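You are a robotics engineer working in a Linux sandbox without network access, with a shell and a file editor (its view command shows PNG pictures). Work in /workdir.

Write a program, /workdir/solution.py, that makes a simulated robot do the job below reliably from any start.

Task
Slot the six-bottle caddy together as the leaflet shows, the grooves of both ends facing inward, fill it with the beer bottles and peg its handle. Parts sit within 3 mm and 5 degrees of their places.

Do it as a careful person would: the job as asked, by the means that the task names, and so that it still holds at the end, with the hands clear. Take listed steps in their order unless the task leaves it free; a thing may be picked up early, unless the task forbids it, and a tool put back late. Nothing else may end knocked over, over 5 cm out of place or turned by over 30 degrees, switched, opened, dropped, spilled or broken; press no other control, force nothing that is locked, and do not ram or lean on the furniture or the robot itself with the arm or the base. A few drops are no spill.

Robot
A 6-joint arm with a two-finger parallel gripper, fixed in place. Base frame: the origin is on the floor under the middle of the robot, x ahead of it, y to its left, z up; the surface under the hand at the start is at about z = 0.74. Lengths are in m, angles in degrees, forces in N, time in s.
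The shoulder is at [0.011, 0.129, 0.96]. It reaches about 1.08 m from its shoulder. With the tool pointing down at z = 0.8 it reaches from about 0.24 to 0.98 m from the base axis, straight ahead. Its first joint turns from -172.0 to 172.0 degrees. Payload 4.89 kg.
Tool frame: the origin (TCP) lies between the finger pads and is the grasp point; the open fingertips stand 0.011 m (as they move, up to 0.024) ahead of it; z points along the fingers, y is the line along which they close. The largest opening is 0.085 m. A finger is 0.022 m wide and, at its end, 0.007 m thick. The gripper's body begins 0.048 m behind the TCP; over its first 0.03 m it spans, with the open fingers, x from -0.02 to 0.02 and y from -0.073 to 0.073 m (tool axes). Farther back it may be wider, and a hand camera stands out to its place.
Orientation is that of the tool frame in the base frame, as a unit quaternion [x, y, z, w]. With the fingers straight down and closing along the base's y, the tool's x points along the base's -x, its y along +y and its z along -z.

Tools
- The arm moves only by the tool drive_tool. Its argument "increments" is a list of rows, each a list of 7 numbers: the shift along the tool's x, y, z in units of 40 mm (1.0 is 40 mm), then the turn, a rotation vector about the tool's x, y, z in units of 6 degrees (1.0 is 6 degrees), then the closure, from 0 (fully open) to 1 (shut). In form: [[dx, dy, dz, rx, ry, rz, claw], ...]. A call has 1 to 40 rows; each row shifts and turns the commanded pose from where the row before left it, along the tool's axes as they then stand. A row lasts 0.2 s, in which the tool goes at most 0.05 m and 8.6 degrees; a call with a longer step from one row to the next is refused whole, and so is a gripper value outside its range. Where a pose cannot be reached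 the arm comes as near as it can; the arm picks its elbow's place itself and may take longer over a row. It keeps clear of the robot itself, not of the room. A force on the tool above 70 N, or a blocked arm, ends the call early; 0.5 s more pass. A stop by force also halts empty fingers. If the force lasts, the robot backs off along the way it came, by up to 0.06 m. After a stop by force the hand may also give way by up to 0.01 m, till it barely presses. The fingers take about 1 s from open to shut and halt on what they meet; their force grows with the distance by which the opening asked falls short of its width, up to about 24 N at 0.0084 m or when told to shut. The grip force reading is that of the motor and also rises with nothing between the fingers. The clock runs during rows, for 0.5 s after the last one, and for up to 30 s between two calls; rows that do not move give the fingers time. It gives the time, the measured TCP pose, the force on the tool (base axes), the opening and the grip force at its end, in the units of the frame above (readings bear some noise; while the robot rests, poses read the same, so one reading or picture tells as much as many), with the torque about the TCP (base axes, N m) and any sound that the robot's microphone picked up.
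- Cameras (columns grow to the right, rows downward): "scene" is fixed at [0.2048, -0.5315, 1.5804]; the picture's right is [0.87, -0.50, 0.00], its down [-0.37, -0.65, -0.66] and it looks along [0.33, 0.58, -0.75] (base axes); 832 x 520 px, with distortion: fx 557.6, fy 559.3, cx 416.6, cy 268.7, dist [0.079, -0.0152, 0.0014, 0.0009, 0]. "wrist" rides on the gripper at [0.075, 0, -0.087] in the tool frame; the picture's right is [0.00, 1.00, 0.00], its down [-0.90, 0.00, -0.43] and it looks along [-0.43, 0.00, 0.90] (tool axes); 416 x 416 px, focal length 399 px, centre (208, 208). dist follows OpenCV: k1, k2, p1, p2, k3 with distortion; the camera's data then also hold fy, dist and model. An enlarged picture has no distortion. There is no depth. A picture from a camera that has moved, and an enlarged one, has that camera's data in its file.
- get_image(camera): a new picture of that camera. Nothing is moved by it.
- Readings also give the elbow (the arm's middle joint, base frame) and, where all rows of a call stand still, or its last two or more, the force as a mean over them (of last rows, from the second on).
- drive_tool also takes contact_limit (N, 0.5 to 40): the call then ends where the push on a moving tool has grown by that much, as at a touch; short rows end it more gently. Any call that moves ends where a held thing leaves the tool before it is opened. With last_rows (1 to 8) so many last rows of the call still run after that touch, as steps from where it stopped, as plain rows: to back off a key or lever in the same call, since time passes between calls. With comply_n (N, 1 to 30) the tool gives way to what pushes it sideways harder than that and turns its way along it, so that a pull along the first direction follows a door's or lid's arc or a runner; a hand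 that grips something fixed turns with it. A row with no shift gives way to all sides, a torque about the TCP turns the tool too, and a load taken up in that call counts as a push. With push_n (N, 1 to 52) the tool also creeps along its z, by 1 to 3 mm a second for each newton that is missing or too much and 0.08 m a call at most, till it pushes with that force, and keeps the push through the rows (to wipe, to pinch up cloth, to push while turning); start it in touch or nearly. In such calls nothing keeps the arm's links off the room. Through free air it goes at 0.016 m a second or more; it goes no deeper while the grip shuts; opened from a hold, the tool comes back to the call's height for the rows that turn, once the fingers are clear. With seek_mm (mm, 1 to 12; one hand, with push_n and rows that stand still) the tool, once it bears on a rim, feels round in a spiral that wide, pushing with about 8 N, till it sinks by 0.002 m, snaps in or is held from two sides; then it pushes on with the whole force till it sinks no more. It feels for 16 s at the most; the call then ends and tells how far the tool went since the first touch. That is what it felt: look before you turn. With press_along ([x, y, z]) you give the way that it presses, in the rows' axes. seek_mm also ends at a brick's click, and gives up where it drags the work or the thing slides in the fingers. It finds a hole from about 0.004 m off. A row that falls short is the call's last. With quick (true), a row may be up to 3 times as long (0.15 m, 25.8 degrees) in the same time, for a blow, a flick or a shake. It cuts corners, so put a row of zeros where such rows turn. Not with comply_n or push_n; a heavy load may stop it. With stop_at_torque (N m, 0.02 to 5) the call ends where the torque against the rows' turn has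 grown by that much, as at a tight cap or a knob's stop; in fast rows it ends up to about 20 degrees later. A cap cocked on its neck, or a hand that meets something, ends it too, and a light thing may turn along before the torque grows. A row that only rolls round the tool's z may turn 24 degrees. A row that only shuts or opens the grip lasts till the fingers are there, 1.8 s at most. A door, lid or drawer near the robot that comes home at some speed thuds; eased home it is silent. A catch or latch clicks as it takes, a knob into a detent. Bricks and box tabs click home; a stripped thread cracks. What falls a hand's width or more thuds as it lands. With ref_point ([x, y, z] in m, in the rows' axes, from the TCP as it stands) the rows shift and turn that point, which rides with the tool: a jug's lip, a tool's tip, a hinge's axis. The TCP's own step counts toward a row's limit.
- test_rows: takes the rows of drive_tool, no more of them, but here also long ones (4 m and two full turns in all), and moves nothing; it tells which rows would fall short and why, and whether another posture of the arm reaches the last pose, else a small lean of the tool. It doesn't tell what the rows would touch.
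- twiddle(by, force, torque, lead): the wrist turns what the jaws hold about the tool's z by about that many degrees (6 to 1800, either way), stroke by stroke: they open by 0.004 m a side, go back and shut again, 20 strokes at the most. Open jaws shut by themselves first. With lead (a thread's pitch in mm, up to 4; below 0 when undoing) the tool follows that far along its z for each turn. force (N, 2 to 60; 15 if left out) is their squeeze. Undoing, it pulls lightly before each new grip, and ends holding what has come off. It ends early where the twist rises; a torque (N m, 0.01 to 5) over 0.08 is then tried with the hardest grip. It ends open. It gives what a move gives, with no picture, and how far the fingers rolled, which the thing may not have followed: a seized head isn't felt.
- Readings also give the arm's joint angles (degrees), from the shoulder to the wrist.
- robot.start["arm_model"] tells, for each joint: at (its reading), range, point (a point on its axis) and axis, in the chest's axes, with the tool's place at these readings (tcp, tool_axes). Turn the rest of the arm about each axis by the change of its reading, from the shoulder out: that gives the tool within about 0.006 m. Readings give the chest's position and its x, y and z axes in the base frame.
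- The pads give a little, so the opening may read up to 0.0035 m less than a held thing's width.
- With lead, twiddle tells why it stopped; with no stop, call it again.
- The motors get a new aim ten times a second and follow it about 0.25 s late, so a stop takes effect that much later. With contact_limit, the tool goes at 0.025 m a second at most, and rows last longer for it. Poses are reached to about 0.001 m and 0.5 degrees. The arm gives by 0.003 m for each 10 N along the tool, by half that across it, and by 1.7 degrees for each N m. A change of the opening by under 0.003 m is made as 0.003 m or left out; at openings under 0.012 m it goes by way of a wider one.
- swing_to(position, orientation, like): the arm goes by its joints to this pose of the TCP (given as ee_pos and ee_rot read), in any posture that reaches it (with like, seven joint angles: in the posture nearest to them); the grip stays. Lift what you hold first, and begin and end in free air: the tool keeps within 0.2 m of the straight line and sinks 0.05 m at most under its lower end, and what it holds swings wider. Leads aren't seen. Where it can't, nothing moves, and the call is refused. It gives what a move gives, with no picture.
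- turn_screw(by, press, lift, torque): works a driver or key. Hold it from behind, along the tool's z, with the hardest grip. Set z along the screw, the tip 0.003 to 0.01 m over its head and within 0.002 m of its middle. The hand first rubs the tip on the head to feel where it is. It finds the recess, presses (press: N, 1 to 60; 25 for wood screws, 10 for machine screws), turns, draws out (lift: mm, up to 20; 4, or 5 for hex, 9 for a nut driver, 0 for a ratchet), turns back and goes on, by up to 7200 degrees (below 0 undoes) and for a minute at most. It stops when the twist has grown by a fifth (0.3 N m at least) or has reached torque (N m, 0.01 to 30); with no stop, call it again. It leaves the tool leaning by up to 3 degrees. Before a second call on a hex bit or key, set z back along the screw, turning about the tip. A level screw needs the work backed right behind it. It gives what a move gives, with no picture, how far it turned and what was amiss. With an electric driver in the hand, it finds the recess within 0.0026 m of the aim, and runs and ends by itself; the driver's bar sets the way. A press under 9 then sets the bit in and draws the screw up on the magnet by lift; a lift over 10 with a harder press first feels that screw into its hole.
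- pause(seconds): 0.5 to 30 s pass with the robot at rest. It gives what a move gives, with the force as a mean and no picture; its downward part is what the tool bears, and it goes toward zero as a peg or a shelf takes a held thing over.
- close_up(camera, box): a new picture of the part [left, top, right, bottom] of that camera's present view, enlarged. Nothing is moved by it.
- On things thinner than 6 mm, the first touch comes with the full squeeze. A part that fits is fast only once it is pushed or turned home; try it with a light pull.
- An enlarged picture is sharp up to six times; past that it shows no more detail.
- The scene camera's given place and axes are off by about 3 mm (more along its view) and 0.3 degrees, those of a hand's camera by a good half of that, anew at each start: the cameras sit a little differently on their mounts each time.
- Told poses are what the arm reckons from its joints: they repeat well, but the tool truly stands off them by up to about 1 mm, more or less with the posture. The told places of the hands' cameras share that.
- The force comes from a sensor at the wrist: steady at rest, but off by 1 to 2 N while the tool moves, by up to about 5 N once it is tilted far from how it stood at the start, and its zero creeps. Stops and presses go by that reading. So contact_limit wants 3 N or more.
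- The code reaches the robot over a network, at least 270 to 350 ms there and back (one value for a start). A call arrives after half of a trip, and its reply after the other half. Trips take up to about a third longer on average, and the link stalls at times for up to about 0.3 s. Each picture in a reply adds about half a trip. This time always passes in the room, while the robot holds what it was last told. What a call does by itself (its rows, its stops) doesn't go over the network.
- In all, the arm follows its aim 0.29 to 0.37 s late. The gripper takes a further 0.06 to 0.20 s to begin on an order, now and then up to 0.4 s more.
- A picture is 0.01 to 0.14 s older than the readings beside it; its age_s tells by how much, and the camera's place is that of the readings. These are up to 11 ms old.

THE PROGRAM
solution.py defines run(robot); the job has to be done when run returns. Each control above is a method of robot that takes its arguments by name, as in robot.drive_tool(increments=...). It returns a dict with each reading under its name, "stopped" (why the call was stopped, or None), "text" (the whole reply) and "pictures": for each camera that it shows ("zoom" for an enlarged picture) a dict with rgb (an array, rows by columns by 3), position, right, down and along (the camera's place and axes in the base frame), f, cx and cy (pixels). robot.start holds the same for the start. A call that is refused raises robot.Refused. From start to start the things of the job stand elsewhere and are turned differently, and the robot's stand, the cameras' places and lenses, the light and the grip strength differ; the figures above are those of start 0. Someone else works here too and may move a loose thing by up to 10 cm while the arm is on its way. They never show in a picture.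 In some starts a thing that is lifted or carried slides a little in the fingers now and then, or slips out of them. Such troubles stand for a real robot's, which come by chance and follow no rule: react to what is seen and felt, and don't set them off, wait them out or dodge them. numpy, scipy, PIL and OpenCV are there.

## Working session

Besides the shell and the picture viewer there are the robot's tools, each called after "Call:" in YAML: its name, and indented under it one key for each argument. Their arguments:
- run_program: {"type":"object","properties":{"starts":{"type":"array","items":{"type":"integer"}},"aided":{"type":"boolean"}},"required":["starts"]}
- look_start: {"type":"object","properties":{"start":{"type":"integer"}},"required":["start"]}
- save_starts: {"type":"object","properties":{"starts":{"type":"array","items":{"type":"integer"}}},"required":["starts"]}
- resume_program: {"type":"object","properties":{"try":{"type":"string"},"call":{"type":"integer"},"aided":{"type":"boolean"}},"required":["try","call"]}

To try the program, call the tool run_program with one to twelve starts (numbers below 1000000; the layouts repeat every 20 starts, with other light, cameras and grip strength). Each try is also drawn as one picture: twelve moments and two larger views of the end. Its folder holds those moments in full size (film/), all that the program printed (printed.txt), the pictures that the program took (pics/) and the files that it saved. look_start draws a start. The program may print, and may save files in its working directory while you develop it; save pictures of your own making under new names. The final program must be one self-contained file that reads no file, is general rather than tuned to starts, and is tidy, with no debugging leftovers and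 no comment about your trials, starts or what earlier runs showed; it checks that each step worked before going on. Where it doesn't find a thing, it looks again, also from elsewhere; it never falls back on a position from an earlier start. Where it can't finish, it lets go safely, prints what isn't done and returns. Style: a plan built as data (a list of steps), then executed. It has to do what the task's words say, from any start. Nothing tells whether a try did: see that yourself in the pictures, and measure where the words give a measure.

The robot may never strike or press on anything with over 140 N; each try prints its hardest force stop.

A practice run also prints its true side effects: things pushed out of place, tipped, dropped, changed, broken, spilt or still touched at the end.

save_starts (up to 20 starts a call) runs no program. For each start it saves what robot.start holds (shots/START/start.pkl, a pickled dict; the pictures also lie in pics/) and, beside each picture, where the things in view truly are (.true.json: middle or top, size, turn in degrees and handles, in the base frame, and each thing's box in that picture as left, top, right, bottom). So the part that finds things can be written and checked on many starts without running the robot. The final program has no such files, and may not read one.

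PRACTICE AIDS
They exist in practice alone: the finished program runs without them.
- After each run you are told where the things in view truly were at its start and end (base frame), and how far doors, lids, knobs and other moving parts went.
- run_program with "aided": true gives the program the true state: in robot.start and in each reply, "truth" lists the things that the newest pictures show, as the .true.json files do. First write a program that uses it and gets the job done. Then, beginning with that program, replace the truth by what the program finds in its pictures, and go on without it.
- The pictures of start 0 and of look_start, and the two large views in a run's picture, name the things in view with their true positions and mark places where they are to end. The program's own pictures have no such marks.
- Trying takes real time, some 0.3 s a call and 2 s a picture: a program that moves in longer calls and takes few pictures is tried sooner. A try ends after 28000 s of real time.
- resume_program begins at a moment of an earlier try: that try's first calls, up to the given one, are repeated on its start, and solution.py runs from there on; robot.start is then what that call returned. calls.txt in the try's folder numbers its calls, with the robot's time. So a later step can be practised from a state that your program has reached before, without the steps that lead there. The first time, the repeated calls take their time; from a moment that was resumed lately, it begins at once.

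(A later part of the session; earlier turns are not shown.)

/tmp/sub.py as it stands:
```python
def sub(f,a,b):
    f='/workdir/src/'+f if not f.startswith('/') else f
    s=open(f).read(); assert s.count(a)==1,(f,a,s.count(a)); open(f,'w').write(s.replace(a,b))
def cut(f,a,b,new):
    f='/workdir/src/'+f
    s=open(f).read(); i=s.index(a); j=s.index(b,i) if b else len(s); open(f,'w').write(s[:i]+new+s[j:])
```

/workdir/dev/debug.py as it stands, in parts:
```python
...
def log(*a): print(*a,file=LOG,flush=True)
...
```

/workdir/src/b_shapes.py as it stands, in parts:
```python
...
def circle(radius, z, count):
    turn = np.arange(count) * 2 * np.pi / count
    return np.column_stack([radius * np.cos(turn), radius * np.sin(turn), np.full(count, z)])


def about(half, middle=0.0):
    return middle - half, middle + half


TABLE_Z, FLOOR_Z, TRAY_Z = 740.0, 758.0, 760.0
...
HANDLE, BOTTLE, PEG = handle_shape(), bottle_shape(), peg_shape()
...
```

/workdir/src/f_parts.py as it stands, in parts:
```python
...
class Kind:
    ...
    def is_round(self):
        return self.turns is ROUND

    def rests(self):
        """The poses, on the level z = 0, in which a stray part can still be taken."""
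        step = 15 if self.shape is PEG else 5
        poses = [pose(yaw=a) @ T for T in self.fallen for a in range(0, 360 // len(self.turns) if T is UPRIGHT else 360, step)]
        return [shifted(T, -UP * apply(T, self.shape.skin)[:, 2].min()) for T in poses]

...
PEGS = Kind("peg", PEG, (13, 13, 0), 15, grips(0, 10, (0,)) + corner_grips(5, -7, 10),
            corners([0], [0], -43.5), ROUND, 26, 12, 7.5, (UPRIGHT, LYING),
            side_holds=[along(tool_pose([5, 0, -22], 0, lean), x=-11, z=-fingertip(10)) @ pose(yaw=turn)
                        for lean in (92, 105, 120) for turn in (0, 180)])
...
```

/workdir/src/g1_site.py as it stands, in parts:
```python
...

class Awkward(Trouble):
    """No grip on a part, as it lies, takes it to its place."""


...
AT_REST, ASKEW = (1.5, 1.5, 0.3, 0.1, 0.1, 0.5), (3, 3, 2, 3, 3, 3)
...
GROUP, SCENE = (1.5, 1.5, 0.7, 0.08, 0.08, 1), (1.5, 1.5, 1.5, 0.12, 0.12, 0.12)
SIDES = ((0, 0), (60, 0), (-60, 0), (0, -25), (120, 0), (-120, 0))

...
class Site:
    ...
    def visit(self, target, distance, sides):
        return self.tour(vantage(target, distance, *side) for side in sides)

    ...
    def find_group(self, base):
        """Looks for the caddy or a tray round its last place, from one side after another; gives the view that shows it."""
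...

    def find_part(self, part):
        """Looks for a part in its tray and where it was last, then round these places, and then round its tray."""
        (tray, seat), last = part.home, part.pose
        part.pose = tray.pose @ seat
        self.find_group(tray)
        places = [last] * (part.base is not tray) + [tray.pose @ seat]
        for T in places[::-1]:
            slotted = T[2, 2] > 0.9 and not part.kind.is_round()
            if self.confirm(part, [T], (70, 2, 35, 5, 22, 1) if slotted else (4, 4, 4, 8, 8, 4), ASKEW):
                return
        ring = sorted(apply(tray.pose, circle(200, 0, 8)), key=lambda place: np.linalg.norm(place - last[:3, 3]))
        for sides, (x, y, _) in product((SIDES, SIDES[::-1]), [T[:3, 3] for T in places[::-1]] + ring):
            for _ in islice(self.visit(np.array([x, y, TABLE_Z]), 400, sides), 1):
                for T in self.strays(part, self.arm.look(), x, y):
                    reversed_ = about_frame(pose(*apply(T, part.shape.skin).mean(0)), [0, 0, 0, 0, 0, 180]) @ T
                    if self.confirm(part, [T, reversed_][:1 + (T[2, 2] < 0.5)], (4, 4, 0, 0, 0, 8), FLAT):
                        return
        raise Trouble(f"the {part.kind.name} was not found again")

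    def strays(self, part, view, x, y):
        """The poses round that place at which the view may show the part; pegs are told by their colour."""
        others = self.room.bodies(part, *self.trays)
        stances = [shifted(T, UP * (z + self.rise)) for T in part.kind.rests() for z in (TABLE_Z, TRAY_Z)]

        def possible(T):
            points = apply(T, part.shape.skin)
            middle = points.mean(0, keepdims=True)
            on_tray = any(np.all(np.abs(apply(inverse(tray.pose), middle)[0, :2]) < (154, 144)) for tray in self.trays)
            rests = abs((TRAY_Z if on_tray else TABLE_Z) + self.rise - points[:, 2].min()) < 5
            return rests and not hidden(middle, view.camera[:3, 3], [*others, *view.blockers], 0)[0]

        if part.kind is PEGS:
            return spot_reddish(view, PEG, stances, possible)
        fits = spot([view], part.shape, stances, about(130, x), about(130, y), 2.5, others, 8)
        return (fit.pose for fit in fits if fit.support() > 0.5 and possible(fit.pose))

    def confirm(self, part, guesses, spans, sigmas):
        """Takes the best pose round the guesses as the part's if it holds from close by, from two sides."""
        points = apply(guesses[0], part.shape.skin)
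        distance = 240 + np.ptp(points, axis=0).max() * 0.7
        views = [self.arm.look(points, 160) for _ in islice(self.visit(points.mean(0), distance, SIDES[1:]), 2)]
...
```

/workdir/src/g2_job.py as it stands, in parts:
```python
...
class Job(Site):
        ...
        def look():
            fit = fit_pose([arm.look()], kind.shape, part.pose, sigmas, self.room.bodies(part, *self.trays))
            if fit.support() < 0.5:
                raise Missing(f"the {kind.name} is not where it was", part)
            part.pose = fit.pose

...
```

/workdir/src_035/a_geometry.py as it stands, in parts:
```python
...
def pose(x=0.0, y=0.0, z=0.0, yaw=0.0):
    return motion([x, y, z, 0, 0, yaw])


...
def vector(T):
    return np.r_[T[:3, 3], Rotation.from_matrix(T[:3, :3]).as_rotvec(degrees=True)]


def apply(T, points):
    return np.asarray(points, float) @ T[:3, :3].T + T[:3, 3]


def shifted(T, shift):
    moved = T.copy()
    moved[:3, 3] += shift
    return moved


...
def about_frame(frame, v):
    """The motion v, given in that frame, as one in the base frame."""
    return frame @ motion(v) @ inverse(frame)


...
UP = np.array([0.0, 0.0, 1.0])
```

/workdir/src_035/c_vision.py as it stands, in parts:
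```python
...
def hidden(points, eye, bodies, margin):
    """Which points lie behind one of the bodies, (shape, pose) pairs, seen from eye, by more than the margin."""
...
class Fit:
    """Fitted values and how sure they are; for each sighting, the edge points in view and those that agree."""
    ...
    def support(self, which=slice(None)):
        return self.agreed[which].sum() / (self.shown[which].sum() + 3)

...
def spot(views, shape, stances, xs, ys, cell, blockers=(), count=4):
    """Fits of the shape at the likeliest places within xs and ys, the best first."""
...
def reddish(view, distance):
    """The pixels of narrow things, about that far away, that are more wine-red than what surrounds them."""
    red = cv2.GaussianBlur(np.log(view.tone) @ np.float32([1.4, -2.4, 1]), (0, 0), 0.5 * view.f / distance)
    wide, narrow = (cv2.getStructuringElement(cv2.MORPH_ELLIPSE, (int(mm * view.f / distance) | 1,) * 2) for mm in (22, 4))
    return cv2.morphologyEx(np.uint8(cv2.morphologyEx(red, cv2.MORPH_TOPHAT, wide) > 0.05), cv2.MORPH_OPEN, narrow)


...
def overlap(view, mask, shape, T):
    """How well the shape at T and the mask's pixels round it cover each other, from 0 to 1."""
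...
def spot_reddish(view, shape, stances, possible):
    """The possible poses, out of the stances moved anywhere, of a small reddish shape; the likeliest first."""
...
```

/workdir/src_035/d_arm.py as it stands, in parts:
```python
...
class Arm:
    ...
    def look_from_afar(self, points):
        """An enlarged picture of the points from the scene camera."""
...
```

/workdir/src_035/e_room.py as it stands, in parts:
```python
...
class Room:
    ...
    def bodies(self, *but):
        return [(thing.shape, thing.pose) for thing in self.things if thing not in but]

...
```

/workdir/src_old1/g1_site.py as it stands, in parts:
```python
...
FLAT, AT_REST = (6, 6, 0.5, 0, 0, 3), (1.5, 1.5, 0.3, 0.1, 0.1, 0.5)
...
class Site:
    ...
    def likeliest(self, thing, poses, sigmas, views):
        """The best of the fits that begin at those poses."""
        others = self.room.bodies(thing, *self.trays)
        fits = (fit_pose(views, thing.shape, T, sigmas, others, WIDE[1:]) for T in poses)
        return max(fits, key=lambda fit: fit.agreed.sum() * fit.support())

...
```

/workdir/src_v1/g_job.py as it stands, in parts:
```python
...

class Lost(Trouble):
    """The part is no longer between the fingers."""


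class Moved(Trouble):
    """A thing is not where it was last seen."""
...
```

```bash
cd /workdir; cat src/g2_job.py
```

```text
# ---------------------------------------------------------------- fitting a part

DOWNWARD, FORWARD = np.array([0.0, 0.0, -1.0]), np.array([1.0, 0.0, 0.0])
STANDOFF, LEAD_IN, HOVER, FREE = 45.0, 17.0, 5.0, np.inf
AFLOAT = pose(z=1.1)  # lifts the handle from the bottom of the holes to their middle


class Guesses:
    """Where an opening may truly be, as shifts and turns of the seat, narrowed down by tries that missed."""

    def __init__(self, tips, way, play):
        rng = np.random.default_rng(0)
        scatter = rng.normal(size=(600, 4)) * rng.choice([0.45, 0.9], size=(600, 1))
        scatter[0] = 0
        scale = np.where(np.isfinite(play), np.clip(np.array(play) / 0.55, 1, 3), 0)
        self.tips, self.play = tips, play
        self.offsets = np.column_stack([scatter[:, :3] * scale, scatter[:, 3:] * 0.2 * way])
        self.places = np.array([apply(motion(v), tips) for v in self.offsets])
        self.weights = np.ones(len(scatter))

    def fits(self, place, tips=slice(None)):
        return np.all(np.abs(self.places - place)[:, tips] < self.play, axis=(1, 2))

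    def best(self):
        if np.all(self.weights == 1):
            return np.eye(4)
        return motion(self.offsets[np.argmax([self.weights @ self.fits(place) for place in self.places])])

    def missed(self, T, blamed):
        place = apply(T, self.tips)
        self.weights = self.weights * np.where(self.fits(place), 0.2, np.where(self.fits(place, blamed), 0.4, 0.99))


class Fitting:
    """Brings the held part along a straight way to its seat on a base; left is how far it still has to go."""

    def __init__(self, site, base, seat, way, start=None):
        self.site, self.arm, self.base, self.seat, self.way = site, site.arm, base, seat, way
        self.part, self.felt = site.load[0], np.eye(4)
        self.start = self.left() if start is None else start

    def goal(self, left=0.0):
        return along(self.base.pose @ self.seat @ self.felt, *(-self.way * left))

    def direction(self):
        return self.goal()[:3, :3] @ self.way

    def miss(self, left=0.0):
        """Where each leading corner of the part is from its place, in the seat's axes."""
        tips = self.part.kind.tips
        return apply(inverse(self.goal(left)) @ self.arm.pose @ self.site.load[1], tips) - tips

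    def left(self):
        return -self.miss().mean(0) @ self.way

    def sight(self):
        self.site.sight(self.site.floor, *([] if self.base is self.site.floor else [(self.base, AT_REST)]))

    def back_out(self, left):
        if self.left() < left - 1:
            self.site.shift(self.direction() * (self.left() - left), 3)

    def align(self, left, play):
        """Brings the part in line with its seat, that far short of it.

        The arm leaves out small steps and lands a little off its aim, anew each time. So each
        correction goes by way of a larger step, and later ones only nudge the aim.
        """
        arm, tips, shifts, turns = self.arm, self.part.kind.tips, 0, 0
        for attempt in range(12):
            allowed = np.clip(0.35 * np.array(play), 0.18, 1.0) * (1.3 + 0.1 * attempt)
            miss, place = self.miss(left), arm.pose @ self.site.load[1]
            tilt = vector(inverse(self.goal()) @ place)[3:]
            twisted = np.abs(tilt).max() > 0.45 or np.any(np.abs(miss - miss.mean(0)) > 0.8 * allowed)
            if not twisted and np.all(np.abs(miss) <= allowed):
                return
            turns += twisted
            change = -np.r_[miss.mean(0) / (1 + shifts), tilt * twisted / np.clip(turns, 1, 3)]
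            shifts = min(shifts + 1, 2) if np.linalg.norm(miss.mean(0)) < 2 else 0
            pivot = self.goal()
            pivot[:3, 3] = apply(place, tips).mean(0)
            detour = np.r_[1.3 * (self.way == 0) - 2 * self.way, self.way * twisted]
            tool, aside = (about_frame(pivot, change + extra) @ arm.pose for extra in (0, detour))
            self.site.check(arm.drive(between(arm.pose, aside, 4, 1.5) + [aside, tool, tool]))
            if twisted:
                arm.look(apply(place, tips))

    def feel(self, level, give):
        """Steps past an edge that is met that far from the seat; gives the corners that bear on it, if any."""
        arm, direction = self.arm, self.direction()
        force, torque = arm.force, arm.torque
        marks = np.arange(level - 3, max(level - 10 - give, 0), -1.5 if give else -6)
        for step in -np.diff([self.left(), *marks]):
            self.site.shift(direction * step, 5)
            twist = (arm.torque - torque) @ arm.pose[:3, 1] * (len(self.part.kind.tips) > 1)
            if (force - arm.force) @ direction > 2.5 or abs(twist) > 0.1:
                levers = apply(self.part.pose, self.part.kind.tips) - arm.pose[:3, 3]
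                blamed = np.flatnonzero(np.cross(direction, levers) @ arm.pose[:3, 1] * twist > 0)
                return list(blamed if len(blamed) else range(len(levers)))
        return []

    def slide_in(self, level):
        """Slides the part round on the edge that it bears on; tells whether it sank past it."""
        way = self.direction() @ self.arm.pose[:3, :3]
        self.site.check(self.arm.drive([self.arm.pose] * 2, push_n=8, seek_mm=3, press_along=[*map(float, way)]))
        log('  seek', self.left(), self.miss(), self.arm.reply['text'][:500])
        return self.left() < level / 3

    def thread(self, level, play, give=0, sliding=False):
        """Gets the part past an edge that it meets that far from its seat and that leaves it this play.

        The edge may give way by so much; on a flat one the part can be slid about.
        """
        guesses = Guesses(self.part.kind.tips, self.way, play)
        if self.left() > level + LEAD_IN + 3:
            self.advance(level + HOVER, slack=12)
            if self.left() > level + HOVER + 2.5:
                lower = shifted(self.part.pose, self.direction() * (self.left() - level))
                self.site.gripped = inverse(self.arm.pose) @ lower
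                self.site.shift(self.direction() * -HOVER, 3)
        for _ in range(9):
            self.sight()
            self.felt = guesses.best()
            self.align(level + HOVER, play)
            tried = inverse(self.base.pose @ self.seat) @ self.part.pose
            blamed = self.feel(level, give)
            if not blamed or sliding and self.slide_in(level):
                return
            guesses.missed(tried, blamed)
            self.back_out(level + HOVER)
        raise Trouble(f"the {self.part.kind.name} does not go in")

    def advance(self, left, past=0.0, limit=4.0, slack=3.0):
        """Moves the part straight on till it is that far from its seat, or up to past farther till it meets something.

        After a touch it goes on as long as it gets farther with a light push; it may end short by the slack.
        """
        before, force = np.inf, self.arm.force
        while left + 2.5 < self.left() < before - 1.5 or past and before == np.inf:
            start, before, slow = self.arm.pose, self.left(), max(left, 3)
            marks = np.r_[np.linspace(before, slow, int(max(before - slow, 0) / 4) + 2)[1:],
                          np.arange(slow - 1.5, left - past - 0.1, -1.5)]
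            path = [shifted(start, self.direction() * (before - mark)) for mark in marks if mark < before]
            self.site.check(self.arm.drive(path, contact_limit=limit))
            if (force - self.arm.force) @ self.direction() > limit:
                break
        if self.left() > left + slack:
            raise Trouble(f"the {self.part.kind.name} caught on its way")


def withdrawn(T, way, left):
    """The pose from which a part still has that far to go to T: straight down, or along its own way."""
    return shifted(T, -left * (way if way is DOWNWARD else T[:3, :3] @ way))


def centred(hold, planned):
    """The hold once the pads have centred the part and turned it parallel to them."""
    change = vector(hold @ inverse(planned))
    return motion(change * [1, 0, 1, 0, 1, 0]) @ planned


class Job(Site):
    """The kinds of step that the plan is made of."""

    fitting = None

    def stances(self, part, poses, grip, way, lefts, clearance=0.8):
        """Those poses of a part at which the hand fits, and along the way that leads to them; the roomiest first."""
        kind, found = part.kind, []
        for T in poses:
            tools = [withdrawn(T, way, left) @ grip for left in np.linspace(*lefts, 6)]
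            if skeleton(tools[0]) is not None:
                coming = [along(tools[0], z=-share * STANDOFF) for share in (0, 0.5, 1)]
                gap = min(self.room.gaps(coming, kind.opening(grip), but=[part], most=8).min(),
                          self.room.gaps(tools, kind.width(grip), but=[part], most=8).min())
                if gap > clearance:
                    found.append((abs(roll(tools[0])) / 60 - gap, T))
        return [T for _, T in sorted(found, key=first)]

    def choose(self, kind, grips, seats, way, lefts):
        """A part of that kind, put in the pose to think of it in, and a grip for which every move is possible."""
        parts = [part for part in self.spare(kind) if part.base is None] or self.spare(kind)
        parts.sort(key=lambda part: -np.linalg.norm(part.pose[:2, 3]))
        for clearance, grip, part in product((0.8, -1), grips, parts):
            starts = self.stances(part, kind.turned(part.pose), grip, DOWNWARD, (0, kind.lift), clearance)[:2]
            ends = self.stances(part, seats, grip, way, lefts, clearance)[:2] if starts else ()
            for start, end in product(starts, ends):
                out = [T @ grip for T in kind.way_out(start)]
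                if self.room.gaps(out, kind.width(grip), but=[part]).min() > clearance and self.room.route(
                        out[-1], withdrawn(end, way, lefts[1]) @ grip, kind.width(grip), (part, inverse(grip))):
                    part.pose = start
                    return part, grip
        raise Awkward(f"no way to bring the {kind.name} to its place", parts[0])

    def take(self, part, grip, sigmas=FLAT):
        """Looks at the part from close by and shuts the fingers on it."""
        arm, kind = self.arm, part.kind

        def look():
            fit = fit_pose([arm.look()], kind.shape, part.pose, sigmas, self.room.bodies(part, *self.trays))
            if fit.support() < 0.5:
                raise Missing(f"the {kind.name} is not where it was", part)
            part.pose = fit.pose

        if abs(arm.width - kind.opening(grip)) > 3:
            arm.grip(kind.opening(grip))
        self.go(along(part.pose @ grip, z=-STANDOFF))
        if part.base in self.trays:
            self.sight(part.base)
        look()
        if arm.move(part.pose @ grip, 5, contact_limit=6) and arm.move(part.pose @ grip, 3, contact_limit=6):
            raise Missing(f"the fingers met something at the {kind.name}", part)
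        look()
        arm.grip(0)
        if abs(arm.width - kind.width(grip)) > 3.5:
            raise Missing(f"the fingers missed the {kind.name}", part)
        self.gripped = centred(inverse(arm.pose) @ part.pose, inverse(grip))
        self.load = part, self.gripped

    def pick(self, part, grip):
        """Takes a part and draws it out of its tray."""
        self.take(part, grip)
        part.base = None
        tool = inverse(self.gripped)
        self.check(self.arm.drive([T @ tool for T in part.kind.way_out(self.arm.pose @ self.gripped)]))

    def let_go(self):
        (part, hold), self.load, self.fitting, self.backdrop = self.load, None, None, None
        self.arm.grip(part.kind.opening(inverse(hold)))
        self.arm.move(along(self.arm.pose, z=-STANDOFF), 8)

    def show(self, hover):
        """Holds the part up over that tool pose, turned broadside to the scene camera, and measures the hold.

        A picture of that place without the part, the backdrop, later tells the part's edges from all others.
        """
        (part, hold), eye = self.load, np.array(self.arm.scene["position"]) * 1000
        caddy = np.concatenate([apply(thing.pose, thing.shape.skin) for thing in (self.floor, *self.built())])
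        rise = max(caddy[:, 2].max() + 20 - apply(hover @ hold, part.shape.skin)[:, 2].min(), 10)
        tool = raised(hover, hover[2, 3] + rise)
        middle = pose(*apply(tool @ hold, part.shape.skin).mean(0))
        poses = {turn: about_frame(middle, [0, 0, 0, 0, 0, turn]) @ tool for turn in range(-80, 81, 20)}
        if not self.backdrop:
            sweep = [apply(T @ hold, part.shape.skin) for T in (hover, *poses.values())]
            self.backdrop = self.arm.look_from_afar(np.concatenate([caddy, *sweep]))

        def worth(turn):
            T = poses[turn]
            seen = 1 - hidden(apply(T @ hold, part.shape.skin), eye, robot_bodies(T, self.arm.width), 0).mean()
            facing = 1 if part.kind.is_round() else abs(T[:3, 1] @ unit((eye - middle[:3, 3]) * [1, 1, 0]))
            return seen * min(facing, 0.75) - abs(turn) / 600

        if next(self.tour((poses[turn] for turn in sorted(poses, key=worth, reverse=True)), 5), None) is not None:
            self.sight(self.floor, broadside=True)

    def bring(self, kind, base, seats, way, lefts):
        """Takes a part, unless one is held, and brings it to where its way into one of the seats begins."""
        if not self.load:
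            self.pick(*self.choose(kind, kind.grips, [base.pose @ seat for seat in seats], way, lefts))
        part, hold = self.load
        ends = self.stances(part, [base.pose @ seat for seat in seats], inverse(hold), way, lefts, -6)
        if not ends:
            raise Trouble(f"no room for the hand at the place of the {kind.name}")
        fitting = Fitting(self, base, inverse(base.pose) @ ends[0], way, lefts[1])
        self.show(fitting.goal(fitting.start) @ inverse(hold))
        self.go(fitting.goal(fitting.start) @ inverse(self.load[1]))
        self.fitting = fitting
        return fitting

    def lower(self, kind, base, seats, gates):
        """Lowers a part of that kind to one of the seats, past the gates: (distance from the seat, play) pairs."""
        fitting = self.bring(kind, base, seats, DOWNWARD, (0, gates[0][0] + LEAD_IN))
        for gate in gates:
            fitting.thread(*gate)
        fitting.advance(0, 8, kind.push, kind.slack)
        part, seat = fitting.part, base.pose @ fitting.seat
        self.let_go()
        part.pose = seat @ pose(*(inverse(seat) @ part.pose)[:2, 3])
        part.base, part.seat = self.floor, inverse(self.floor.pose) @ seat
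        self.make_sure(part)

    def make_sure(self, part):
        """Checks that a part that was let go sits in its place."""
        seen = self.sight(self.floor, (part, AT_REST))[0] > 0.4 or self.confirm(part, [part.pose], AT_REST, AT_REST)
        miss = vector(inverse(self.floor.pose @ part.seat) @ part.pose)
        log('  placed', miss, 'floor', vector(self.floor.pose))
        good = seen and np.linalg.norm(miss[:3]) < 3 and np.linalg.norm(miss[3:]) < 5
        part.base = self.floor if good else None
        if not good:
            text = f"the {part.kind.name} does not sit in its place"
            raise Trouble(text) if seen else Missing(text, part)

    def place(self, kind, seat, gates):
        self.lower(kind, self.floor, kind.turned(seat), gates)

    def holes(self, T):
        """Where the holes of both ends are along a handle at T, the rear one first."""
        return np.sort([apply(inverse(T) @ end.pose, [0, 0, HOLE_Z])[0] for end in self.built(ENDS)])

    def start_handle(self, gate):
        """Pushes the handle through one end until it balances there; the end leans along with it."""
        seats = HANDLES.turned(pose(z=HOLE_Z + HANDLE_HEIGHT / 2) @ AFLOAT)
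        fitting = self.bring(HANDLES, self.floor, seats, FORWARD, (END_X, gate[0] + LEAD_IN))
        fitting.thread(*gate)
        fitting.advance(END_X, limit=5)
        self.ends_lean = True
        for _ in range(4):
            fitting.sight()
            short = self.holes(fitting.part.pose)[0]
            if short < 1.5:
                break
            self.shift(fitting.direction() * short, 3, contact_limit=4)
        self.let_go()
        fitting.part.base, fitting.part.seat = self.floor, fitting.seat @ inverse(AFLOAT)

    def retake(self, handle):
        """Takes the handle between the ends; it may have tipped in its hole and moved with that end."""
        seat = self.floor.pose @ handle.seat
        level = along(seat, x=(inverse(seat) @ handle.pose)[0, 3] - 4)
        for grip in SECOND_HOLDS:
            if self.stances(handle, [seat], grip, FORWARD, (0, END_X)) and self.stances(handle, [level], grip, DOWNWARD, (0, 0)):
                self.go(along(level @ grip, z=-STANDOFF))
                self.sight(self.floor)
                handle.pose = likeliest(self.views(self.floor, handle), HANDLE, level, (16, 1, 0, 0, 9, 1),
                                        (2, 0.7, 0.2, 0.5, 1, 1), self.room.bodies(handle),
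                                        along(seat, -END_X, 0, -HANDLE_HEIGHT / 2)).pose
                self.sight(self.floor, (handle, (1, 0.5, 0.15, 0.5, 1, 1)))
                log('  holes', self.holes(seat) - about(END_X), vector(inverse(self.floor.pose @ handle.seat) @ handle.pose))
                return self.take(handle, grip, (2, 0.5, 0.1, 0, 0.2, 0.5))
        raise Trouble("no room for the hand on the handle")

    def straighten(self, fitting):
        """Stands the ends upright, which lean along with the handle and stay so on the slats that they shift.

        The handle bears on the end that leans more and draws it back, and then lifts off both.
        """
        for _ in range(5):
            fitting.sight()
            leans = self.holes(fitting.goal()) - about(END_X)
            log('  holes', leans, fitting.miss())
            fitting.align(0, (2, 2, 2))
            if np.abs(leans).max() < 2.5:
                return
            k, home = np.abs(leans).argmax(), self.arm.pose
            side, ahead = 2 * k - 1, fitting.direction() * leans[k]
            bearing = about_frame(along(fitting.goal(), x=-side * END_X), [0, 0, 0, 0, 0.9 * side, 0]) @ home
            path = between(home, shifted(home, ahead), 4) + [shifted(bearing, ahead)] * 2
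            path += between(path[-1], bearing, 3) + [bearing]
            self.check(self.arm.drive(path + [shifted(home, UP * z) for z in np.repeat([0, 1.2, 2.4, 0], 3)]))

    def finish_handle(self, gate):
        """Pushes the handle on through the other end."""
        handle, = self.built(HANDLES)
        self.retake(handle)
        fitting = self.fitting = Fitting(self, self.floor, handle.seat @ AFLOAT, FORWARD)
        fitting.sight()
        if fitting.left() > gate[0] - 12:
            fitting.align(fitting.left(), (FREE, 1.5, 1.5))
            fitting.thread(*gate)
        fitting.advance(0, limit=5)
        self.straighten(Fitting(self, self.floor, handle.seat, FORWARD))
        self.let_go()
        self.sight(self.floor, (handle, (2, 0.5, 0.5, 0.2, 0.2, 0.2)))
        seat = self.floor.pose @ handle.seat
        log('  holes', self.holes(seat) - about(END_X), vector(inverse(seat) @ handle.pose))
        if np.abs(self.holes(seat) - about(END_X)).max() > 4.5 or np.linalg.norm((handle.pose - seat)[:3, 3]) > 2.3:
            raise Trouble("the handle and the ends do not sit in their places")

    def peg(self, outward, gate):
        """Sets a peg in the handle's hole at the far or the near end."""
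        handle, = self.built(HANDLES)
        side = np.sign(handle.pose[:3, 0] @ self.floor.pose[:3, 0]) * outward
        seats = [pose(side * PEG_X, 0, 28, 90 * (1 + side) + yaw) for yaw in range(-75, 76, 25)]
        self.lower(PEGS, handle, seats, [gate])

    def perches(self, part):
        """Poses in which a lying part is easy to take: a peg on its tray's free middle, a board across two caps."""
        kind = part.kind
        if kind is PEGS:
            middle = apply(part.home[0].pose, [-1, 80, 7.5])
            return [T for yaw in (0, 40, -40, 80, -80) for T in kind.turned(pose(*middle, yaw) @ LYING @ pose(z=20))]
        (_, thickness, height), caps = kind.widths, [bottle.pose[:3, 3] for bottle in self.spare(BOTTLES)]
        pairs = [pose(*(a + b) / 2, np.degrees(np.arctan2(*(b - a)[1::-1])))
                 for a, b in product(caps, caps) if 60 < np.linalg.norm(b - a) < 110]
        poses = [along(pair, 28 * (kind.shape is SLAT), -height / 2, thickness / 2) @ ON_FACE for pair in pairs]
        return self.stances(part, poses, kind.grips[0], DOWNWARD, (0, kind.lift), 2)

    def lay_out(self, part):
        """Moves a part that lies awkwardly to where it can be taken properly."""
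        rests, holds = self.perches(part), part.kind.side_holds
        if part.kind is not PEGS and not self.can_take(part, part.pose, holds):
            self.drag(part)
        self.pick(*self.choose(part.kind, holds, rests, DOWNWARD, (0, LEAD_IN)))
        hold = self.load[1]
        for rest in self.stances(part, rests, inverse(hold), DOWNWARD, (0, LEAD_IN), -6)[:1]:
            self.go(shifted(rest, UP * LEAD_IN) @ inverse(hold))
        self.shift(DOWNWARD * (LEAD_IN + 1), 2, contact_limit=4)
        self.let_go()

    def can_take(self, part, T, holds):
        return any(self.stances(part, part.kind.turned(T), hold, DOWNWARD, (0, 0), 0) for hold in holds)

    def drag(self, board):
        """Slides a lying board under the shut fingers to where they have room on both its sides."""
        points, ways = apply(board.pose, board.shape.skin), board.pose[:3, [2, 0]].T * [1, 1, 0]
        top = [*points.mean(0)[:2], points[:, 2].max() + fingertip(0) + 10]
        moves = (way * length for way, length in product(ways, (30, -30, 55, -55))
                 if self.can_take(board, shifted(board.pose, way * length), board.kind.side_holds))
        self.arm.grip(0)
        for move in islice(moves, 1):
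            for _ in islice(self.tour((tool_pose(top, heading(board.pose) + turn) for turn in (90, -90)), 3), 1):
                self.shift(DOWNWARD * 14, 2, contact_limit=4)
                self.shift(move, 3, push_n=6)
                self.shift(UP * STANDOFF)
                board.pose = shifted(board.pose, move)
                self.find_part(board)

    def recover(self, trouble):
        """Gets clear, back along the way in, and looks for what went missing."""
        arm, fitting, self.fitting = self.arm, self.fitting, None
        if self.load and self.load[0].base is self.floor:
            if fitting and fitting.left() < fitting.start - 4:
                self.shift(fitting.direction() * -3, 3)
                self.shift(fitting.direction() * (fitting.left() - fitting.start), 3, contact_limit=5)
            self.let_go()
        elif self.load and fitting:
            fitting.back_out(fitting.start)
        elif not self.load:
            arm.grip(max(arm.width + 12, 30) if arm.asked == 0 else arm.asked)
            if self.room.gaps([arm.pose], arm.width)[0] < 10:
                arm.move(along(arm.pose, z=-STANDOFF), 5, contact_limit=10)
        if isinstance(trouble, Missing) and trouble.thing is self.floor:
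            self.find_group(self.floor)
        elif isinstance(trouble, Missing) and trouble.thing.base is not self.floor:
            self.find_part(trouble.thing)
        elif isinstance(trouble, Awkward) and trouble.thing.kind.side_holds and trouble.thing.pose[2, 2] < 0.5:
            self.lay_out(trouble.thing)

    def withdraw(self):
        """Sets down what is still held, where it came from, and takes the hand clear."""
        if self.load and self.load[0].base is None:
            part, hold = self.load
            tray, seat = part.home
            for _ in self.tour((along(T, z=part.kind.lift + 10) @ inverse(hold) for T in part.kind.turned(tray.pose @ seat)), 0):
                self.shift(DOWNWARD * (part.kind.lift + 12), 2, contact_limit=4)
                break
            else:
                return
        if self.load:
            self.let_go()
        self.park()
```

```bash
cd /workdir; cat dev/build.sh dev/debug.py dev/drops.py dev/sum.sh; cat /tmp/st.py; cat /tmp/sub.py; df -h /workdir | tail -1; ls; ls runs tries 2>/dev/null | head -40
```

```text
#!/bin/bash
# usage: build.sh [last step] [run folder, step to resume]
cd /workdir; cat src/[a-h]*.py dev/debug.py $EXTRA > solution.py
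echo "LAST=${1:-99}" >> solution.py
if [ -n "$2" ]; then echo "RESUME=('$2',$3)" >> solution.py; grep -E "^(STEP $3 |END)" runs/$2/log.txt | head -1; else echo "RESUME=None" >> solution.py; fi
python3 -m py_compile solution.py
# ---- development wrapper
import pickle,sys,os,time,traceback,io
np.set_printoptions(precision=2,suppress=True,linewidth=200)
LOG=open('log.txt','w'); ORDER=open('order.txt','w'); FITS=open('fits.pkl','wb'); TRUTH=open('truth.pkl','wb')
def log(*a): print(*a,file=LOG,flush=True)
class Proxy:
    def __init__(s,r,n=0): s.r=r; s.n=n; s.start=r.start
    def __getattr__(s,k):
        f=getattr(s.r,k)
        if k=='Refused': return f
        def g(**kw):
            s.n+=1; out=f(**kw)
            for p in (out.get('pictures') or {}).values(): p['n']=s.n; ORDER.write(f'{s.n}\n'); ORDER.flush()
            if out.get('pictures') and out.get('truth'): pickle.dump((s.n,JOB[0].arm.pose if JOB else None,out['truth']),TRUTH); TRUTH.flush()
            if k=='drive_tool':
                rows=np.array(kw['increments']); o={a:b for a,b in kw.items() if a!='increments'}
                snd={a:b for a,b in out.items() if a not in KNOWN}
                log(f"   d{s.n} t{out['time']:.0f} r{len(rows)}",np.round(np.array(out['ee_pos'])*1000,1),'F',np.array(out['contact_force']),'M',np.array(out['wrist_torque'])+np.cross(Rotation.from_quat(out['ee_rot']).as_matrix()[:,2]*.142,out['contact_force']),'w%.1f'%(out['width']*1000),o or '',(out['stopped'] or '')[:60],snd or '',EXTRA(out))
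            return out
        return g
KNOWN={'stopped','text','time','ee_pos','ee_rot','contact_force','wrist_torque','width','grip_force','joint angles','elbow','chest position','chest axes','pictures','truth','mean force',"joints allow a turn about the tool's z of"}
EXTRA=lambda out:''
_print=print
_vinit=View.__init__
def vinit(s,p): _vinit(s,p); s.n=p.get('n',0)
View.__init__=vinit
_adjust=adjust
def adjust(sightings,bl,sigmas,reaches):
    t=time.time(); f=_adjust(sightings,bl,sigmas,reaches)
    recs=[]
    for v,sh,pl in sightings:
        a=visible_edges(v,sh,pl(f.values),[*bl,*[(s,at(f.values)) for w,s,at in sightings if w.rgb is v.rgb and at is not pl]]); recs.append((v.n,a[1].astype('f4')))
    inner=any(f.name in ('new_hold','scour') for f in traceback.extract_stack(limit=7))
    if not inner: pickle.dump(recs,FITS); FITS.flush()
    if len(reaches) and not QUIET and not inner and sys._getframe(2).f_code.co_name not in ('<genexpr>',) and sys._getframe(3).f_code.co_name not in ('<genexpr>','spot','slid'): log('  fit',sorted({v.n for v,*_ in sightings}),*[f.values[i:i+6] for i in range(6*(len(f.values)>12 or len(sightings)==2),len(f.values),6)],'sup',(f.agreed/(f.shown+3)),f.shown.astype(int),'%.1fs'%(time.time()-t))
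    return f
QUIET=False
def trace(cls,name,after):
    f=getattr(cls,name)
    def g(s,*a,**k):
        r=f(s,*a,**k); after(s,r,*a,**k); return r
    setattr(cls,name,g)
trace(Fitting,'feel',lambda s,r,level,*a:log('  feel',[int(i) for i in r],'level %.1f left %.1f'%(level,s.left()),'miss',s.miss().ravel(),'felt',vector(s.felt)))
trace(Fitting,'align',lambda s,r,left,*a:log('  align',s.arm.robot.n,s.miss(left).ravel()))
trace(Fitting,'advance',lambda s,r,left,*a,**k:log('  advance %.1f -> %.1f'%(left,s.left())))
trace(Job,'choose',lambda s,r,kind,grips,*a:log('  choose',r[0].pose[:3,3],'grip',[i for i,g in enumerate(grips) if g is r[1]],'roll',round(roll(r[0].pose@r[1]))))
NAMED={k:v for k,v in list(globals().items()) if isinstance(v,(Shape,Kind))}
def save(job,i,extra=None):
    nm={id(v):k for k,v in NAMED.items()}
    class P(pickle.Pickler):
        def persistent_id(s,o):
            if id(o) in nm: return nm[id(o)]
            if isinstance(o,Proxy): return 'robot'
            if isinstance(o,type) and o.__name__ in ('Job','Arm','Room','Thing','Shape','View','Fitting'): return o.__name__
    P(open(f'state{i}.pkl' if extra is None else f'{i}.pkl','wb')).dump((job,job.arm.robot.n if extra is None else extra))
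View.__getstate__=lambda s:{k:v for k,v in s.__dict__.items() if k not in ('tone','layers')}
def _setstate(s,d): s.__dict__.update(d); s.tone=cv2.GaussianBlur(np.sqrt(s.rgb.astype(np.float32)+8),(0,0),0.7); s.layers=[s.tone]
View.__setstate__=_setstate
_match=Site.match
def match(s,*a):
    save(s,f'match{a[2].n}',a); return _match(s,*a)
Site.match=match
JOB=[]
def restore(path,robot):
    class U(pickle.Unpickler):
        def persistent_load(s,k): return robot if k=='robot' else globals()[k]
    job,robot.n=U(open(path,'rb')).load(); job.__dict__.setdefault('backdrop',None); return job
_recover=Job.recover
def recover(s,e):
    if e:
        r=s.arm.robot; log('TROUBLE',r.n,repr(e)); print(STEP[0],r.n,e); save(s,f'trouble{r.n}',STEP[0])
        r.get_image(camera='wrist'); r.get_image(camera='scene')
    _recover(s,e)
Job.recover=recover
trace(Site,'new_hold',lambda s,r,n,f,b:r and log('  SLID' if travel(s.load[0].shape,s.gripped,s.load[1])>2.5 else '  rehold',n.n,'show'*b,vector(inverse(pose(z=14))@s.gripped@inverse(s.load[1])@pose(z=14))[[0,2,4]]))
STEP=[0]
def run(robot):
    robot=Proxy(robot); first=0
    if RESUME: job=restore(f'/workdir/runs/{RESUME[0]}/state{RESUME[1]}.pkl',robot); first=RESUME[1]
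    else: job=Job(robot)
    t0=time.time(); JOB.append(job)
    try:
        for i,(name,action,*args) in list(enumerate(PLAN))[first:LAST]:
            STEP[0]=i; save(job,i); log(f'STEP {i} {name} call {robot.n} real {time.time()-t0:.0f} cpu {time.process_time():.0f}')
            e=carry_out(job,action,args)
            if e: log('GAVE UP',repr(e)); print('gave up',i,e); break
        else: save(job,i+1); print('done')
        log(f'END call {robot.n} real {time.time()-t0:.0f} cpu {time.process_time():.0f}')
        job.recover(None); job.withdraw(); robot.get_image(camera='scene')
    except Exception as e:
        log('FAILED',traceback.format_exc()); print('step',STEP,repr(e))
# ---- practice only: lets parts fall so that the recovery can be tried
_pick=Job.pick; DROPPED=set(); RNG=[]
def pick(s,part,grip):
    _pick(s,part,grip)
    if not RNG: RNG.append(np.random.default_rng(int(s.arm.scene['rgb'].sum())))
    if STEP[0] in DROPS and STEP[0] not in DROPPED:
        DROPPED.add(STEP[0]); r=RNG[0]; v=np.r_[r.normal(size=2)*2.5,r.uniform(10,130)]
        log('DROP',STEP[0],v); s.arm.shift(v,30); s.arm.grip(s.arm.width+5); s.arm.grip(0); s.check(None); log('STILL HELD')
Job.pick=pick
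#!/bin/bash
# usage: sum.sh prefix: one block per run
for d in /workdir/runs/$1*; do echo "== $(basename $d) $(grep -E '^(END)' $d/log.txt) taps $(grep -c 'feel \[[0-9]' $d/log.txt)"; awk '/^STEP/{s=$2} /^TROUBLE|^GAVE|^FAILED|SLID/{print "  " s, $0}' $d/log.txt | cut -c1-110 | head -${2:-8}; done
import sys; sys.path.insert(0,'/workdir/dev')
exec(open('/workdir/dev/lib.py').read())
from truth import records
import os,re
def log(*a): pass
def mk(job,path,opening):
    v=getview(path,job.arm.hand_fix); v.blockers=[(fingers(opening,2.0),v.told@inverse(MOUNT))]; return v
for a in sys.argv[1:]:
    run,n=a.split(':'); n=int(n); R=glob.glob(f'/workdir/runs/{run}*')[0]; job,step=load(f'{R}/trouble{n}.pkl'); P=pictures(run)
    part=[t for t in job.room.things if t.kind and t.base is None][0]; tray,seat=part.home; part.pose=tray.pose@seat
    ns=[k for k in sorted(P) if k>n+2]
    near=mk(job,P[ns[0]],30); far=getview(P[ns[1]]); far.camera=job.arm.scene_fix@far.told; far.blockers=robot_bodies(near.told@inverse(MOUNT),30)
    true=[(t['centre'],t.get('yaw'),t.get('tilt')) for m,_,tr in records(run) if n<m<=ns[3] for t in tr if t['name'].endswith(part.kind.name) and t.get('tilt',0)>20][:1]
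    print(a,part.kind.name,true)
    others=job.room.bodies(part,*job.trays); x,y=part.pose[:2,3]
    stances=[shifted(T,UP*(z+job.rise)) for T in part.kind.rests() for z in (740,760,779)]
    close=[mk(job,P[k],30) for k in ns[2:4]]
    t=time.time(); fits=spot([near,far],part.shape,stances,about(150,x),about(150,y),3,others,8); print('  %.1fs'%(time.time()-t))
    for f in fits[:5]:
        g=likeliest(close,part.shape,f.pose,(4,4,8,6,6,4),ASKEW,others)
        c=lambda T:apply(T,(part.shape.skin.min(0)+part.shape.skin.max(0))/2)
        print('  ',c(f.pose).round(0),'%4.0f'%f.merit(),f.agreed/(f.shown+3),'->',c(g.pose).round(0),'tilt %.0f'%np.degrees(np.arccos(np.abs(g.pose[2,:3]).max())),g.agreed/(g.shown+3),g.shown)
def sub(f,a,b):
    f='/workdir/src/'+f if not f.startswith('/') else f
    s=open(f).read(); assert s.count(a)==1,(f,a,s.count(a)); open(f,'w').write(s.replace(a,b))
def cut(f,a,b,new):
    f='/workdir/src/'+f
    s=open(f).read(); i=s.index(a); j=s.index(b,i) if b else len(s); open(f,'w').write(s[:i]+new+s[j:])
/dev/vda        252G  8.5G   73G  11% /
__pycache__
dev
pics
runs
shots
solution.py
src
src_030
src_031
src_034
src_035
src_old1
src_v1
start0
view
runs:
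034_start81
035_start102
035_start104
035_start106
035_start108
035_start92
035_start93
035_start94
035_start95
035_start96
035_start97
035_start98
035_start99
036_start80
036_start81
036_start82
036_start83
036_start84
036_start85
```

```bash
cd /workdir; cat dev/lib.py dev/replay.py dev/truth.py; cat /tmp/v.py
```

```text
import glob,pickle,sys,time,json
exec(''.join(open(f).read() for f in sorted(glob.glob('/workdir/src/[a-h]*.py'))))
np.set_printoptions(precision=2,suppress=True,linewidth=170)
def toolpose(r):
    T=np.eye(4); T[:3,:3]=Rotation.from_quat(r['ee_rot']).as_matrix(); T[:3,3]=np.array(r['ee_pos'])*1000; return T
def draw(view,bodies,k=2,blockers=()):
    im=cv2.resize(view.rgb,None,fx=k,fy=k,interpolation=cv2.INTER_CUBIC)
    for shape,T in bodies:
        px=visible_edges(view,shape,T,list(blockers))[1]
        for p in px: cv2.circle(im,(int((p[0]*k-.5)*16),int((p[1]*k-.5)*16)),12,(0,255,0),-1,cv2.LINE_AA,4)
    return im
def write(n,im): cv2.imwrite('/workdir/view/'+n+'.png',np.ascontiguousarray(im[...,::-1]))
def grid(ims,c):
    ims=list(ims)
    while len(ims)%c: ims.append(np.zeros_like(ims[0]))
    return np.vstack([np.hstack(ims[i:i+c]) for i in range(0,len(ims),c)])
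def _setstate(s,d): s.__dict__.update(d); s.tone=cv2.GaussianBlur(np.sqrt(s.rgb.astype(np.float32)+8),(0,0),0.7); s.layers=[s.tone]
View.__setstate__=_setstate
def load(path):
    class U(pickle.Unpickler):
        def persistent_load(s,k): return None if k=='robot' else globals()[k]
    return U(open(path,'rb')).load()
def pictures(run):
    R=glob.glob(f'/workdir/runs/{run}*')[0]
    order=[int(l) for l in open(R+'/order.txt')]
    return dict(zip(order[::-1],sorted(glob.glob(R+'/pics/*.png'),key=lambda f:int(f.split('/')[-1].split('_')[0]))[::-1]))
def getview(path,fix=None):
    d=json.load(open(path[:-4]+'.json')); d['rgb']=cv2.imread(path)[...,::-1].copy(); v=View(d)
    if fix is not None: v.camera=v.told@fix
    return v
# usage: replay.py run: repeats the sightings of the floor from step 18 on, carrying the floor's estimate along
import sys; sys.path.insert(0,'/workdir/dev')
exec(open('/workdir/dev/lib.py').read())
from truth import records
import os,re
def log(*a): pass
SUP=[]
_m=Site.match
def m(s,*a):
    r=_m(s,*a); SUP.extend(r); return r
Site.match=m
def replay(run,verbose):
    R='/workdir/runs/'+run
    if not os.path.exists(R+'/state19.pkl'): return
    n0=load(R+'/state18.pkl')[1]; tr={n:t for n,T,t in records(run)}
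    ns=sorted(int(re.findall(r'\d+',os.path.basename(f))[0]) for f in glob.glob(R+'/match*.pkl'))
    floor=None; errs=[]; olds=[]; le=[]; fl=None
    for n in [n for n in ns if n>n0][:45]:
        job,(base,loose,near,far)=load(f'{R}/match{n}.pkl')
        if base is not job.floor: continue
        for m in (n,n+1):
            for x in tr.get(m,[]):
                if x['name']=='caddy floor': fl=x
        true=np.r_[np.array(fl['centre'])*1000,1]
        olds.append((inverse(base.pose)@true)[0])
        if floor is not None: job.move_group(base,floor)
        far.camera=job.arm.scene_fix@far.told
        job.views=lambda *a:(near,far); job.new_hold=lambda *a:False
        try: SUP.clear(); job.sight(base,*[l for l in loose if l[0].kind is not ENDS and not(job.load and l[0] is job.load[0])])
        except Trouble as e: print(n,e); continue
        floor=base.pose; errs.append((inverse(floor)@true)[0])
        te=sorted((inverse(floor)@np.r_[np.array(x['centre'])*1000,1])[0]-errs[-1] for x in tr.get(n+1,[]) if x['name']=='caddy end')
        mine=sorted(apply(inverse(floor)@e.pose,[0,0,94])[0] for e in job.built(ENDS))
        if len(te)==2: le.append(np.array(mine)-te)
        if verbose: print(n,'%.1f %.1f'%(olds[-1],errs[-1]),np.round(te,1),np.round(mine,1),np.round(SUP,2))
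    print(run,'floor err old %.1f new %.1f'%(np.abs(olds).max(),np.abs(errs).max()),'ends centre err',np.abs(le).max(0) if le else None,flush=True)
for run in sys.argv[1:]: replay(run,len(sys.argv)==2)
# usage: truth.py run name-substring: prints changes of the true places
import sys,pickle,glob,numpy as np
def records(run):
    f=open(glob.glob(f'/workdir/runs/{run}*')[0]+'/truth.pkl','rb')
    while True:
        try: yield pickle.load(f)
        except Exception: return
if __name__=='__main__':
  seen=[]
  for n,T,tr in records(sys.argv[1]):
    if len(sys.argv)>3 and not int(sys.argv[3])<=n<=int(sys.argv[4]): continue
    for t in (tr if isinstance(tr,list) else tr['things']):
        if sys.argv[2] in t['name']:
            k=(t['name'],tuple(t['centre']),t.get('yaw'),t.get('tilt'))
            if k not in seen: seen.append(k); print(n,*k)
import sys; sys.path.insert(0,'/workdir/dev')
exec(open('/workdir/dev/lib.py').read())
ims=[]
for a in sys.argv[1:]:
    run,ns=a.split(':'); P=pictures(run)
    for k in ns.split(','):
        k=min(n for n in P if n>=int(k)); im=cv2.resize(getview(P[k]).rgb,(400,400)); cv2.putText(im,str(k),(4,16),0,.5,(0,255,255)); ims.append(im)
write('p',grid(ims,min(4,len(ims))))
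```

```bash
cd /workdir; cp -r src src_036; cat > /tmp/e1.py <<'EOF'
exec(open('/tmp/sub.py').read())
sub('g1_site.py','''class Awkward(Trouble):''','''class Lost(Trouble):
    """A part was looked for everywhere in vain."""


class Awkward(Trouble):''')
sub('g1_site.py','''SIDES = ((0, 0), (60, 0), (-60, 0), (0, -25), (120, 0), (-120, 0))''',
'''SIDES = ((0, 0), (60, 0), (-60, 0), (0, -25), (120, 0), (-120, 0), (45, 20), (-45, 20), (0, 25))''')
cut('g1_site.py','    def find_part(self, part):',None,'''    def find_part(self, part):
        """Looks for a part in its tray and where it was last, then round these places, and then farther off."""
        (tray, seat), last = part.home, part.pose
        part.pose = shifted(last, -1000 * UP)
        self.find_group(tray)
        places = [tray.pose @ seat] + [last] * (part.base is not tray)
        for T in places:
            slotted = T[2, 2] > 0.9 and not part.kind.is_round()
            if self.confirm(part, [T], ((70, 2, 35, 5, 22, 1) if slotted else (4, 4, 4, 8, 8, 4), ASKEW)):
                return
        ring = circle(200, 0, 8) + (tray.pose if part.base is tray else last)[:3, 3]
        spots = [T[:3, 3] for T in places[::-1]] + sorted(ring, key=lambda place: np.linalg.norm(place - last[:3, 3]))
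        for sides, (x, y, _) in product((SIDES, SIDES[5::-1]), spots):
            for _ in islice(self.visit(np.array([x, y, TABLE_Z]), 400 if part.kind is PEGS else 500, sides), 1):
                for T in self.strays(part, x, y):
                    reversed_ = about_frame(pose(*apply(T, part.shape.skin).mean(0)), [0, 0, 0, 0, 0, 180]) @ T
                    if self.confirm(part, [T, reversed_][:1 + (T[2, 2] < 0.5)], ((4, 4, 0, 0, 0, 8), FLAT),
                                    *[((4, 4, 8, 8, 8, 4), ASKEW)] * (part.kind is not PEGS)):
                        return
        raise Lost(f"the {part.kind.name} was not found again")

    def strays(self, part, x, y):
        """The likeliest poses of a part that may lie round that place; pegs are told by their colour."""
        near, others = self.arm.look(), self.room.bodies(part, *self.trays)
        levels = (TABLE_Z, TRAY_Z, FLOOR_Z, TRAY_Z + 19)[:2 if part.kind is PEGS else 4]
        stances = [shifted(T, UP * (z + self.rise)) for T in part.kind.rests() for z in levels if z != FLOOR_Z]

        def possible(T):
            points = apply(T, part.shape.skin)
            seen = not hidden(points.mean(0, keepdims=True), near.camera[:3, 3], [*others, *near.blockers], 0)[0]
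            return abs(distance(points, self.room.bodies(part))) < 4.5 and (seen or part.kind is not PEGS)

        if part.kind is PEGS:
            return spot_reddish(near, PEG, stances, possible)
        far = self.arm.look_from_afar(circle(260, TRAY_Z, 8) + [x, y, 0])
        fits = spot([near, far], part.shape, stances, about(150, x), about(150, y), 3, others, 8)
        log('  strays', [near.n, far.n], *[(vector(fit.pose)[:3].round(), round(fit.support(), 2), possible(fit.pose)) for fit in fits[:4]])
        return [fit.pose for fit in fits if fit.support() > 0.55 and possible(fit.pose)][:2]

    def confirm(self, part, guesses, *ranges):
        """Takes the best pose round the guesses as the part's if it holds from close by, from two sides.

        It tries one range, spans and sigmas, after the other.
        """
        points = apply(guesses[0], part.shape.skin)
        away = 240 + np.ptp(points, axis=0).max() * 0.6
        views = [self.arm.look(points, 160) for _ in islice(self.visit(points.mean(0), away, SIDES[1:]), 2)]
        others = self.room.bodies(part, *self.trays)
        for spans, sigmas in ranges if len(views) == 2 else ():
            fit = max((likeliest(views, part.shape, T, spans, sigmas, others) for T in guesses), key=Fit.merit)
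            coloured = part.kind is not PEGS or all(overlap(v, reddish(v, away), PEG, fit.pose) > 0.45 for v in views)
            log('  confirm', [v.n for v in views], vector(fit.pose), fit.agreed / (fit.shown + 3))
            sunk = apply(fit.pose, part.shape.skin)[:, 2].min() < TABLE_Z + self.rise - 4
            if fit.support() > (0.55 if part.kind.is_round() else 0.68) and coloured and not sunk:
                part.pose, part.base = fit.pose, None
                return True
        return False
''')
sub('g2_job.py','self.confirm(part, [part.pose], AT_REST, AT_REST)','self.confirm(part, [part.pose], (AT_REST, AT_REST))')
EOF
python3 /tmp/e1.py; grep -n "distance" src/*.py | cut -c1-140
```

```text
src/c_vision.py:174:def apart(shape, poses, distance, count):
src/c_vision.py:178:        if len(chosen) < count and all(travel(shape, T, other) > distance for other in chosen):
src/c_vision.py:269:def reddish(view, distance):
src/c_vision.py:271:    red = cv2.GaussianBlur(np.log(view.tone) @ np.float32([1.4, -2.4, 1]), (0, 0), 0.5 * view.f / distance)
src/c_vision.py:272:    wide, narrow = (cv2.getStructuringElement(cv2.MORPH_ELLIPSE, (int(mm * view.f / distance) | 1,) * 2) for mm in (22, 
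src/c_vision.py:293:    distance = (stances[0][2, 3] - eye[2]) / view.camera[2, 2]
src/c_vision.py:294:    mask, middles = reddish(view, distance), [apply(T, shape.skin).mean(0) for T in stances]
src/c_vision.py:296:    areas = stats[:, cv2.CC_STAT_AREA] * (distance / view.f) ** 2
src/g1_site.py:31:def vantage(target, distance, yaw, lean=0.0):
src/g1_site.py:35:    return shifted(T, target - unit(camera[:3, 2] - 0.15 * camera[:3, 1]) * distance - camera[:3, 3])
src/g1_site.py:99:    def visit(self, target, distance, sides):
src/g1_site.py:100:        return self.tour(vantage(target, distance, *side) for side in sides)
src/g1_site.py:304:            return abs(distance(points, self.room.bodies(part))) < 4.5 and (seen or part.kind is not PEGS)
src/g2_job.py:271:        """Lowers a part of that kind to one of the seats, past the gates: (distance from the seat, play) pairs."""
```

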